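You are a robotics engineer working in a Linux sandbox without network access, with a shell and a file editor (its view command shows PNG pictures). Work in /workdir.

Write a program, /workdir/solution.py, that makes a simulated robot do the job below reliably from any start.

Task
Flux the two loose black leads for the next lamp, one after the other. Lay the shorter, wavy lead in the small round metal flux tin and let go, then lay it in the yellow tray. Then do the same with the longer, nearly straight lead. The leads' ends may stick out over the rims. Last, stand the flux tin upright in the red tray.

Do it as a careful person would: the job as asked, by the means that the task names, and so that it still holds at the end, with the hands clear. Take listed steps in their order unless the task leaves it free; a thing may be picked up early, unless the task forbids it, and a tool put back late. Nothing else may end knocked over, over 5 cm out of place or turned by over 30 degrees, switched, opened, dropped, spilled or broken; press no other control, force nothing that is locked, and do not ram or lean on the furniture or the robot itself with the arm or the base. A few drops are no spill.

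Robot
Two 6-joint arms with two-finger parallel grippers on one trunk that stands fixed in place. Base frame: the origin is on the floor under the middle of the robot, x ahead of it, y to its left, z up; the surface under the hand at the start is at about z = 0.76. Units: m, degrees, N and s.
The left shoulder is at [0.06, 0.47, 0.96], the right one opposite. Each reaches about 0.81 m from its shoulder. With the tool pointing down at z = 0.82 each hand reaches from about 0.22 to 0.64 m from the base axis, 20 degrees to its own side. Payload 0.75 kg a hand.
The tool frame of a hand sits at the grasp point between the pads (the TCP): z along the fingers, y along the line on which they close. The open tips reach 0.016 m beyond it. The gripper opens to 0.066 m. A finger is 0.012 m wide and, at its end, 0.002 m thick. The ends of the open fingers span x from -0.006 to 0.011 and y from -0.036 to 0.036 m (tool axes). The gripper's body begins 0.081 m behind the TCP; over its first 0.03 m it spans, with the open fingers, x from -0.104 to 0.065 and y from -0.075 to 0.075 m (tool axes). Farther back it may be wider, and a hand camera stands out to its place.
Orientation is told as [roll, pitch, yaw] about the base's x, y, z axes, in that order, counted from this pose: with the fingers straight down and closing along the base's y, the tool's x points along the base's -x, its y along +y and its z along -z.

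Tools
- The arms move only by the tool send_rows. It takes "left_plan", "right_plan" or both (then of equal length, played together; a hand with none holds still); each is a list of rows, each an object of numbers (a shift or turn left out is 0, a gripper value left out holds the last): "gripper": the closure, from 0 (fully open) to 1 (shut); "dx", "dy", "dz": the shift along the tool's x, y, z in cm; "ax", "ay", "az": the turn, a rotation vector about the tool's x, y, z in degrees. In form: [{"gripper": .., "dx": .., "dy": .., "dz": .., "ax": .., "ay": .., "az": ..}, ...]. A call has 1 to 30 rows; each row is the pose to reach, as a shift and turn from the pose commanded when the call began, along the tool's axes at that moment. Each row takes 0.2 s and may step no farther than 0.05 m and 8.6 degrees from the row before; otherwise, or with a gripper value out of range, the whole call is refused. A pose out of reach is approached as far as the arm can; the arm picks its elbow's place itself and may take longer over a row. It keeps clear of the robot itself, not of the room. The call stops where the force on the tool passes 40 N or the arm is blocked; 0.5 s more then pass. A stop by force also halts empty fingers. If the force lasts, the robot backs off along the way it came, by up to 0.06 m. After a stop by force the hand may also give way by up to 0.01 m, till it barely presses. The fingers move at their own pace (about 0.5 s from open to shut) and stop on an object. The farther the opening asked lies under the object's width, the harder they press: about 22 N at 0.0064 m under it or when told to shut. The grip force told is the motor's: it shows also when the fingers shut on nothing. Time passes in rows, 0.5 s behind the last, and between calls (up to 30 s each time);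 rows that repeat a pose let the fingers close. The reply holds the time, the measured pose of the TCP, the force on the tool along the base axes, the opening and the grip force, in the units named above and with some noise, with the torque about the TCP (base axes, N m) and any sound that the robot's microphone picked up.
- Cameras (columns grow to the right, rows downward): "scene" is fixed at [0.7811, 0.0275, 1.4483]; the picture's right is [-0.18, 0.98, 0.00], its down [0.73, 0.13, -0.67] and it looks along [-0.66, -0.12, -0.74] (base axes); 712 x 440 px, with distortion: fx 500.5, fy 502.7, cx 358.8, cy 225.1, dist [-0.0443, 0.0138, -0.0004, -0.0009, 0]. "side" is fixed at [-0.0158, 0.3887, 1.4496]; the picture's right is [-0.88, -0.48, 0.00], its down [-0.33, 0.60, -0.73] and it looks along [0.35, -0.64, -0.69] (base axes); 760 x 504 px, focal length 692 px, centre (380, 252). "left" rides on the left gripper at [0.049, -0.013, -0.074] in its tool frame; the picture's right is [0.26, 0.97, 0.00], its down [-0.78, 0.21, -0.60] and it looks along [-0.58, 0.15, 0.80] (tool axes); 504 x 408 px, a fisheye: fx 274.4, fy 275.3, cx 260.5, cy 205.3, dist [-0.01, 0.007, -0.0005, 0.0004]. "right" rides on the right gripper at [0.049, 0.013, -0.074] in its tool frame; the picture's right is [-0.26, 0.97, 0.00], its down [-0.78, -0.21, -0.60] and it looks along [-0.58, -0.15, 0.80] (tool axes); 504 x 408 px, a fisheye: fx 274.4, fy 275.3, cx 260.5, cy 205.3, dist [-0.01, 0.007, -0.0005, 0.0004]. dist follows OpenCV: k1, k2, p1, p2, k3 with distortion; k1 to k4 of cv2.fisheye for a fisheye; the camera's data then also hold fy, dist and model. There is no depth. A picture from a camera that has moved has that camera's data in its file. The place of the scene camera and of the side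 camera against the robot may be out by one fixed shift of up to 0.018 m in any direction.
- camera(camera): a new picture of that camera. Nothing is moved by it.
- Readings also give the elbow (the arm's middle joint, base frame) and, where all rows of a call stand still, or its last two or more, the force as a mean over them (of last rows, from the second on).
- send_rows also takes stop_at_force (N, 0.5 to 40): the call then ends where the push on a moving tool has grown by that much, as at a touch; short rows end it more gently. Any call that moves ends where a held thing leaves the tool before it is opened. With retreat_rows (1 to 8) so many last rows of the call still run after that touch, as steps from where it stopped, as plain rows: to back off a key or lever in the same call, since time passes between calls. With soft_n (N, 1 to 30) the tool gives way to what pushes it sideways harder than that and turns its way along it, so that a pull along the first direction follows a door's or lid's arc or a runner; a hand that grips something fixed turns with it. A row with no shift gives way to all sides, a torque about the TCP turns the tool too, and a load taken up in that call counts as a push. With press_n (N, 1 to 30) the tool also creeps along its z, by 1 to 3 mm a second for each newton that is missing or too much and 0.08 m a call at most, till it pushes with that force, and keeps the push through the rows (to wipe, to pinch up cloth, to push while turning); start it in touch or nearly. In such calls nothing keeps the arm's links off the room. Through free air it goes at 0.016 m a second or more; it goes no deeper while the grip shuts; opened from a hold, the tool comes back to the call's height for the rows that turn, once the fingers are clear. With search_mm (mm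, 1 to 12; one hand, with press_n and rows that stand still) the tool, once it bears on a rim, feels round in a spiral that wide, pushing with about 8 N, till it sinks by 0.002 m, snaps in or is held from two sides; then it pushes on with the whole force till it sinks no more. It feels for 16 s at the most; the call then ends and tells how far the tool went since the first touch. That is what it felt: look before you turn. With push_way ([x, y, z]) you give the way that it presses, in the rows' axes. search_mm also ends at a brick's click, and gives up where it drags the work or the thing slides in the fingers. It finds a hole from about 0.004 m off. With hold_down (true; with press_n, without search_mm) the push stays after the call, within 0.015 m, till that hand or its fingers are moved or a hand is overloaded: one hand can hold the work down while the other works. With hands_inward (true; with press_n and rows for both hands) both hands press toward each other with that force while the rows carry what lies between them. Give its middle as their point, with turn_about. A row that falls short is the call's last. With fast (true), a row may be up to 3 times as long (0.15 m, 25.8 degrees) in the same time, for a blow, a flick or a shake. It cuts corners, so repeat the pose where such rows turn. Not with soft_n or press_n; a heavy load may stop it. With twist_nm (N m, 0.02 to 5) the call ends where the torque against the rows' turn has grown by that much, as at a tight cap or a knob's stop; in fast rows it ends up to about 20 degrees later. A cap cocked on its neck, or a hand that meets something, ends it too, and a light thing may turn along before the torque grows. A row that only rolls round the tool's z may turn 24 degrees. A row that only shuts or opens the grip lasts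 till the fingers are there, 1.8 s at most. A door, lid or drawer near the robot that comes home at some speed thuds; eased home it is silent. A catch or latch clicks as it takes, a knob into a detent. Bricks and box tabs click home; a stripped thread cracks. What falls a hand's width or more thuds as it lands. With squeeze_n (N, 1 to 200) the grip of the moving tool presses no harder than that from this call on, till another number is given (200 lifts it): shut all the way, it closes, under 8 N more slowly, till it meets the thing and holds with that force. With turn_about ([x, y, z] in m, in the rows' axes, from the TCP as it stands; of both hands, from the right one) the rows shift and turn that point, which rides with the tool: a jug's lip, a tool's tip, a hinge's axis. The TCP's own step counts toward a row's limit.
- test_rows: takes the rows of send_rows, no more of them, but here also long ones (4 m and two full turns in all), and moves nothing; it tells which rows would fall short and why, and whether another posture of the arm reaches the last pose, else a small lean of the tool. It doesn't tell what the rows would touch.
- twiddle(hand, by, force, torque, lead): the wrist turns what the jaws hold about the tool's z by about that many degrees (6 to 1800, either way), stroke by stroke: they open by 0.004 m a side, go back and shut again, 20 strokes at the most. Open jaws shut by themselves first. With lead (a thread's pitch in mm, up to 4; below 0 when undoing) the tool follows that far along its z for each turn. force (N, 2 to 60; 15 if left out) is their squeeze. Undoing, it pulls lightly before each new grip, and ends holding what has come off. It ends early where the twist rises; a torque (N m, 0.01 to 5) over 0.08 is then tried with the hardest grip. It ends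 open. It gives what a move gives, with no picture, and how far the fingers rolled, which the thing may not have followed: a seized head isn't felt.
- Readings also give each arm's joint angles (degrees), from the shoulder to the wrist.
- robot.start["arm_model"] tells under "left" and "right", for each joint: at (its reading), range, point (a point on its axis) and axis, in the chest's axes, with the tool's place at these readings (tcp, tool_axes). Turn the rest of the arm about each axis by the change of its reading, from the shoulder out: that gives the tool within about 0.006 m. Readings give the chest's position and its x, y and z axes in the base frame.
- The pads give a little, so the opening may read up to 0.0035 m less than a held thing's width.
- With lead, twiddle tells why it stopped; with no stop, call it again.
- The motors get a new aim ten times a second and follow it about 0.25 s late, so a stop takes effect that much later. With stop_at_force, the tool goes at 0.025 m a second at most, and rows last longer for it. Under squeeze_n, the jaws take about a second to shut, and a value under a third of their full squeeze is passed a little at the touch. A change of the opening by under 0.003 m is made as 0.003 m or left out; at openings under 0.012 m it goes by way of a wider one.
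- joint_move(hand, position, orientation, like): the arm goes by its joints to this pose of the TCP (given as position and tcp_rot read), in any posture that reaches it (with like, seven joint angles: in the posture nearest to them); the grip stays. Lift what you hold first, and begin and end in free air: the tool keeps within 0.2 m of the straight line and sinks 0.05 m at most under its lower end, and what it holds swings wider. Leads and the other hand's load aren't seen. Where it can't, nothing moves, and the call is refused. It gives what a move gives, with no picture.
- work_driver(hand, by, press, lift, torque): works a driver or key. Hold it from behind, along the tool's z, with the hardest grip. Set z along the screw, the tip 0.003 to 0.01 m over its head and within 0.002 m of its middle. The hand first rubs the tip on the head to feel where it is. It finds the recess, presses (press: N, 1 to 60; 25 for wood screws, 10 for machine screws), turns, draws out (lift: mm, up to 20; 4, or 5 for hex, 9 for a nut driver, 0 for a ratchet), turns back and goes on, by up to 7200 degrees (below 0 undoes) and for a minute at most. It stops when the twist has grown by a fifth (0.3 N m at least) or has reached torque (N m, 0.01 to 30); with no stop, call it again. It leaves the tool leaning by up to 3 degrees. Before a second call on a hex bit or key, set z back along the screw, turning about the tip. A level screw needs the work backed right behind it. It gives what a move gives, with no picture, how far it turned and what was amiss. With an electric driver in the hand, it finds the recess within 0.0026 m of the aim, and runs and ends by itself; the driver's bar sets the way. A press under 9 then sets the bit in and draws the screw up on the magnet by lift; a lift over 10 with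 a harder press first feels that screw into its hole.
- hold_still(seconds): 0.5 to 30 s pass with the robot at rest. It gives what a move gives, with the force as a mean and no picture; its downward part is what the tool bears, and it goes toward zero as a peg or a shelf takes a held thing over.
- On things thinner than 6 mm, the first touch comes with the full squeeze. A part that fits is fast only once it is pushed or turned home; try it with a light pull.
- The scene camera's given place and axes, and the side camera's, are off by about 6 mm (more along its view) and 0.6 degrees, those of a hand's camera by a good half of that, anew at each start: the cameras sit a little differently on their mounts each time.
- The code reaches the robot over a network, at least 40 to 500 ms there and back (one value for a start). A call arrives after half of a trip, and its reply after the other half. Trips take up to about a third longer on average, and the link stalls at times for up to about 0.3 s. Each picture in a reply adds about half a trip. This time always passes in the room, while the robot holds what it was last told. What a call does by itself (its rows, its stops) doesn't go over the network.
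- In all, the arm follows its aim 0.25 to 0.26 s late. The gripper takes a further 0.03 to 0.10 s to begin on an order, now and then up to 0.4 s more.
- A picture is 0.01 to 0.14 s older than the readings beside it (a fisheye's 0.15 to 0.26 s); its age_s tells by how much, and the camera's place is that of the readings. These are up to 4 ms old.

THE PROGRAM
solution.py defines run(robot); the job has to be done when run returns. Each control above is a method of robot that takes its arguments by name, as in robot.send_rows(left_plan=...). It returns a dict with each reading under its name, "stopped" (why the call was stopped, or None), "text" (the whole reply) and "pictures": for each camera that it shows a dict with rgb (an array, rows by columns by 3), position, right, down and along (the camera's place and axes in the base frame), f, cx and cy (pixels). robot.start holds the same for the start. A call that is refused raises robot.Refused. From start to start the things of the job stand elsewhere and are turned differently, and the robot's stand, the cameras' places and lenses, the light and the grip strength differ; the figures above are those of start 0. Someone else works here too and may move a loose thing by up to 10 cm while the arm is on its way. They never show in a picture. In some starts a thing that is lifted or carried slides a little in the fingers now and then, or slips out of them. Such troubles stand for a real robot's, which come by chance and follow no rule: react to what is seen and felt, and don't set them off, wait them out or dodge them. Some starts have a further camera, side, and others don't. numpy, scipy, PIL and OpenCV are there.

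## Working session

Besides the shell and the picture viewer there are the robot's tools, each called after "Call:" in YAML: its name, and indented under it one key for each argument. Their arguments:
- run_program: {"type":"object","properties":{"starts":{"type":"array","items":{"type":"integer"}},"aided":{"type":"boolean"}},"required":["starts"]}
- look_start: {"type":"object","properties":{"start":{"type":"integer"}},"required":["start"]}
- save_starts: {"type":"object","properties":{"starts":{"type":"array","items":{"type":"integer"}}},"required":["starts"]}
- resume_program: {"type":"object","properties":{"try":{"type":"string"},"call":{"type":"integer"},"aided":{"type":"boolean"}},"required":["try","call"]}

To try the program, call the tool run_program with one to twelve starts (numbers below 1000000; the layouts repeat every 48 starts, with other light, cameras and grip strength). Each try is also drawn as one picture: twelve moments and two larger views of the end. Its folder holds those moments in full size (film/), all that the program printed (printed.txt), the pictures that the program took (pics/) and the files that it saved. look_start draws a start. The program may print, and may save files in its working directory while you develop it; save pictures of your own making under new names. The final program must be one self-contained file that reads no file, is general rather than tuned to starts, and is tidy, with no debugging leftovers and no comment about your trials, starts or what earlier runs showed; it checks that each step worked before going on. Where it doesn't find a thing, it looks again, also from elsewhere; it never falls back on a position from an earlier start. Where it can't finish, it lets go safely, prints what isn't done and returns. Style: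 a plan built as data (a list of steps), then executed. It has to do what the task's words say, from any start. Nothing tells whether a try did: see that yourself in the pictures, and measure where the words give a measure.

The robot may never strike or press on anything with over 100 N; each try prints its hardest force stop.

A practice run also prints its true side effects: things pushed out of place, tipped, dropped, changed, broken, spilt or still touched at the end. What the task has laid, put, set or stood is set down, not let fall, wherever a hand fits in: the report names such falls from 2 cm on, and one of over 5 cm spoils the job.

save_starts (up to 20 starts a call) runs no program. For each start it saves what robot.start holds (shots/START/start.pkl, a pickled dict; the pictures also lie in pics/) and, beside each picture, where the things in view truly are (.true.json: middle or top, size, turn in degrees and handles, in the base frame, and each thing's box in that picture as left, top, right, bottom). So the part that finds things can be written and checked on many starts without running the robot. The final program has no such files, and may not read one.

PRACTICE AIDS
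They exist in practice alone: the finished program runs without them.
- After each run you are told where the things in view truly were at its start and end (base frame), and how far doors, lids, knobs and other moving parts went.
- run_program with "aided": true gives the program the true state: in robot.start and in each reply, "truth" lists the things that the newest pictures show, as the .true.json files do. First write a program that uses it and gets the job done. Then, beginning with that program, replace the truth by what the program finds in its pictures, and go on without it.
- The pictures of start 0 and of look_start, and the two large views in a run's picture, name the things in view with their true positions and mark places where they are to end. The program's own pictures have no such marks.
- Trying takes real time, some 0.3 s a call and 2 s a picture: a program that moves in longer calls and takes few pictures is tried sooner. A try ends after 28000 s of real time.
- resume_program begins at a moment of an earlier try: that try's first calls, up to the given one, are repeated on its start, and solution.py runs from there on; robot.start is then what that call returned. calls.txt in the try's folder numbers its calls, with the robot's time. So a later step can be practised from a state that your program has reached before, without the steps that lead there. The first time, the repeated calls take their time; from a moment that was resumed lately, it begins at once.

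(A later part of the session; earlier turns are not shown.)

View /tmp/retry.png

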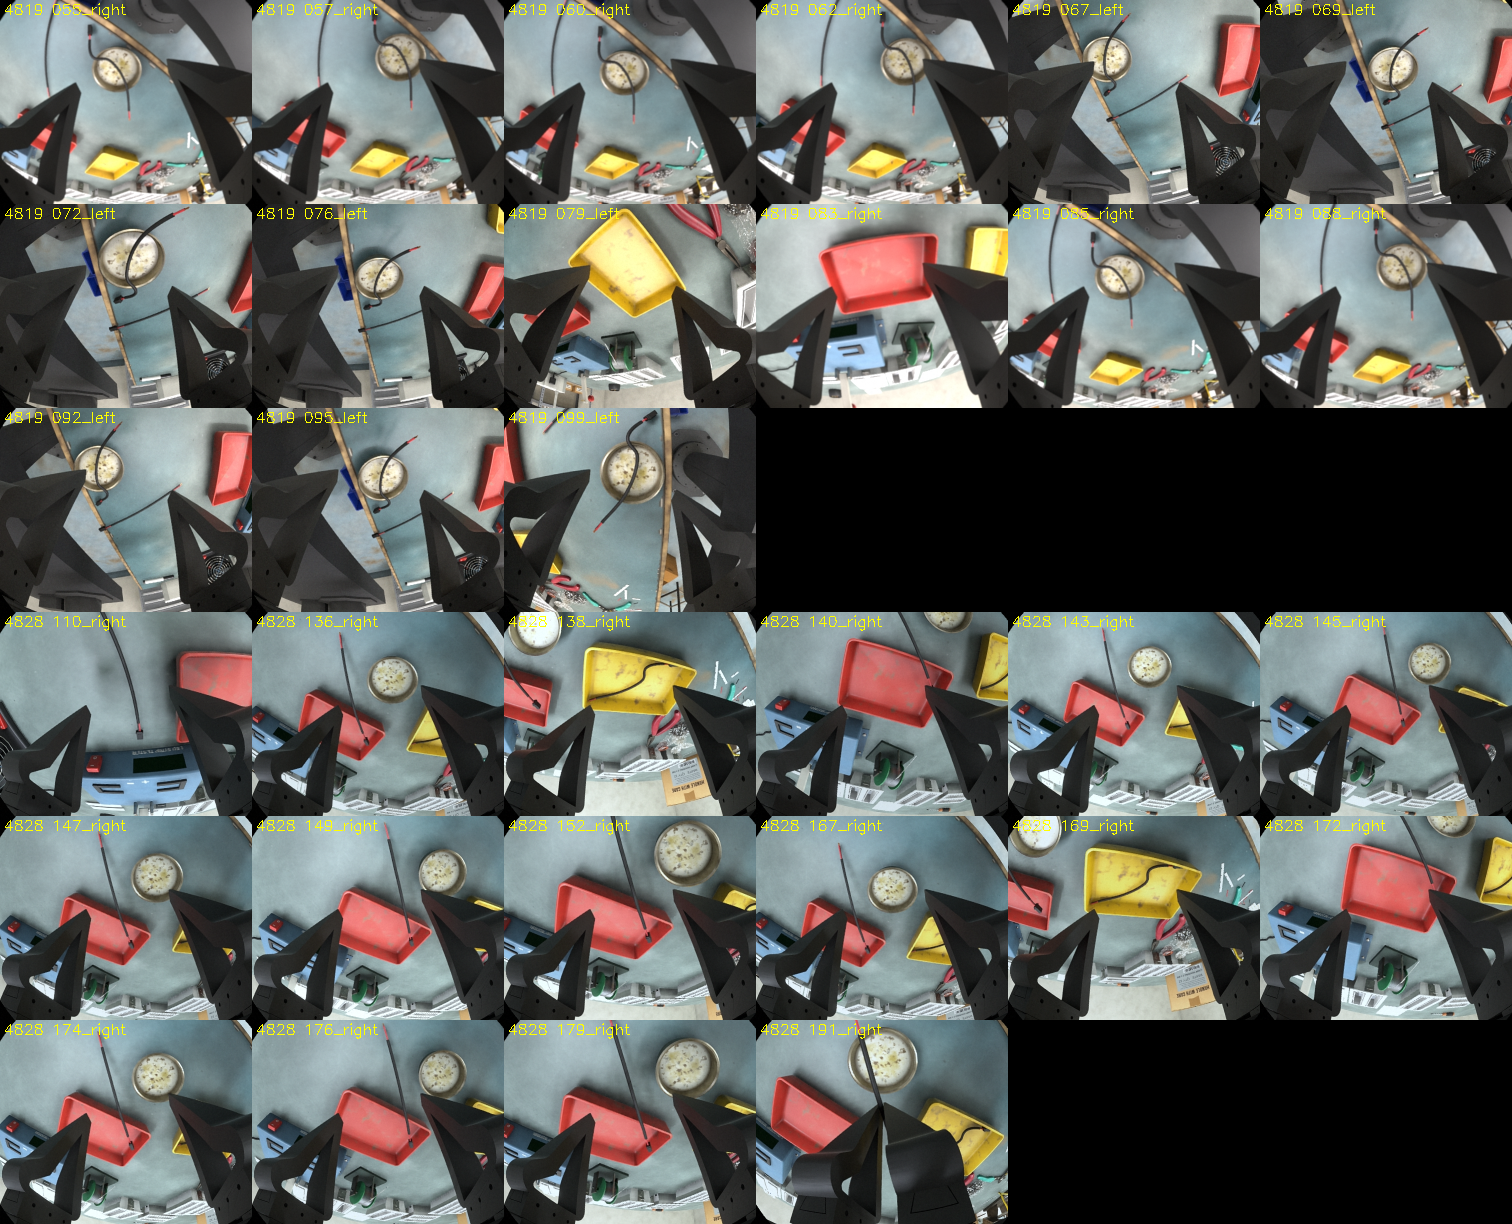

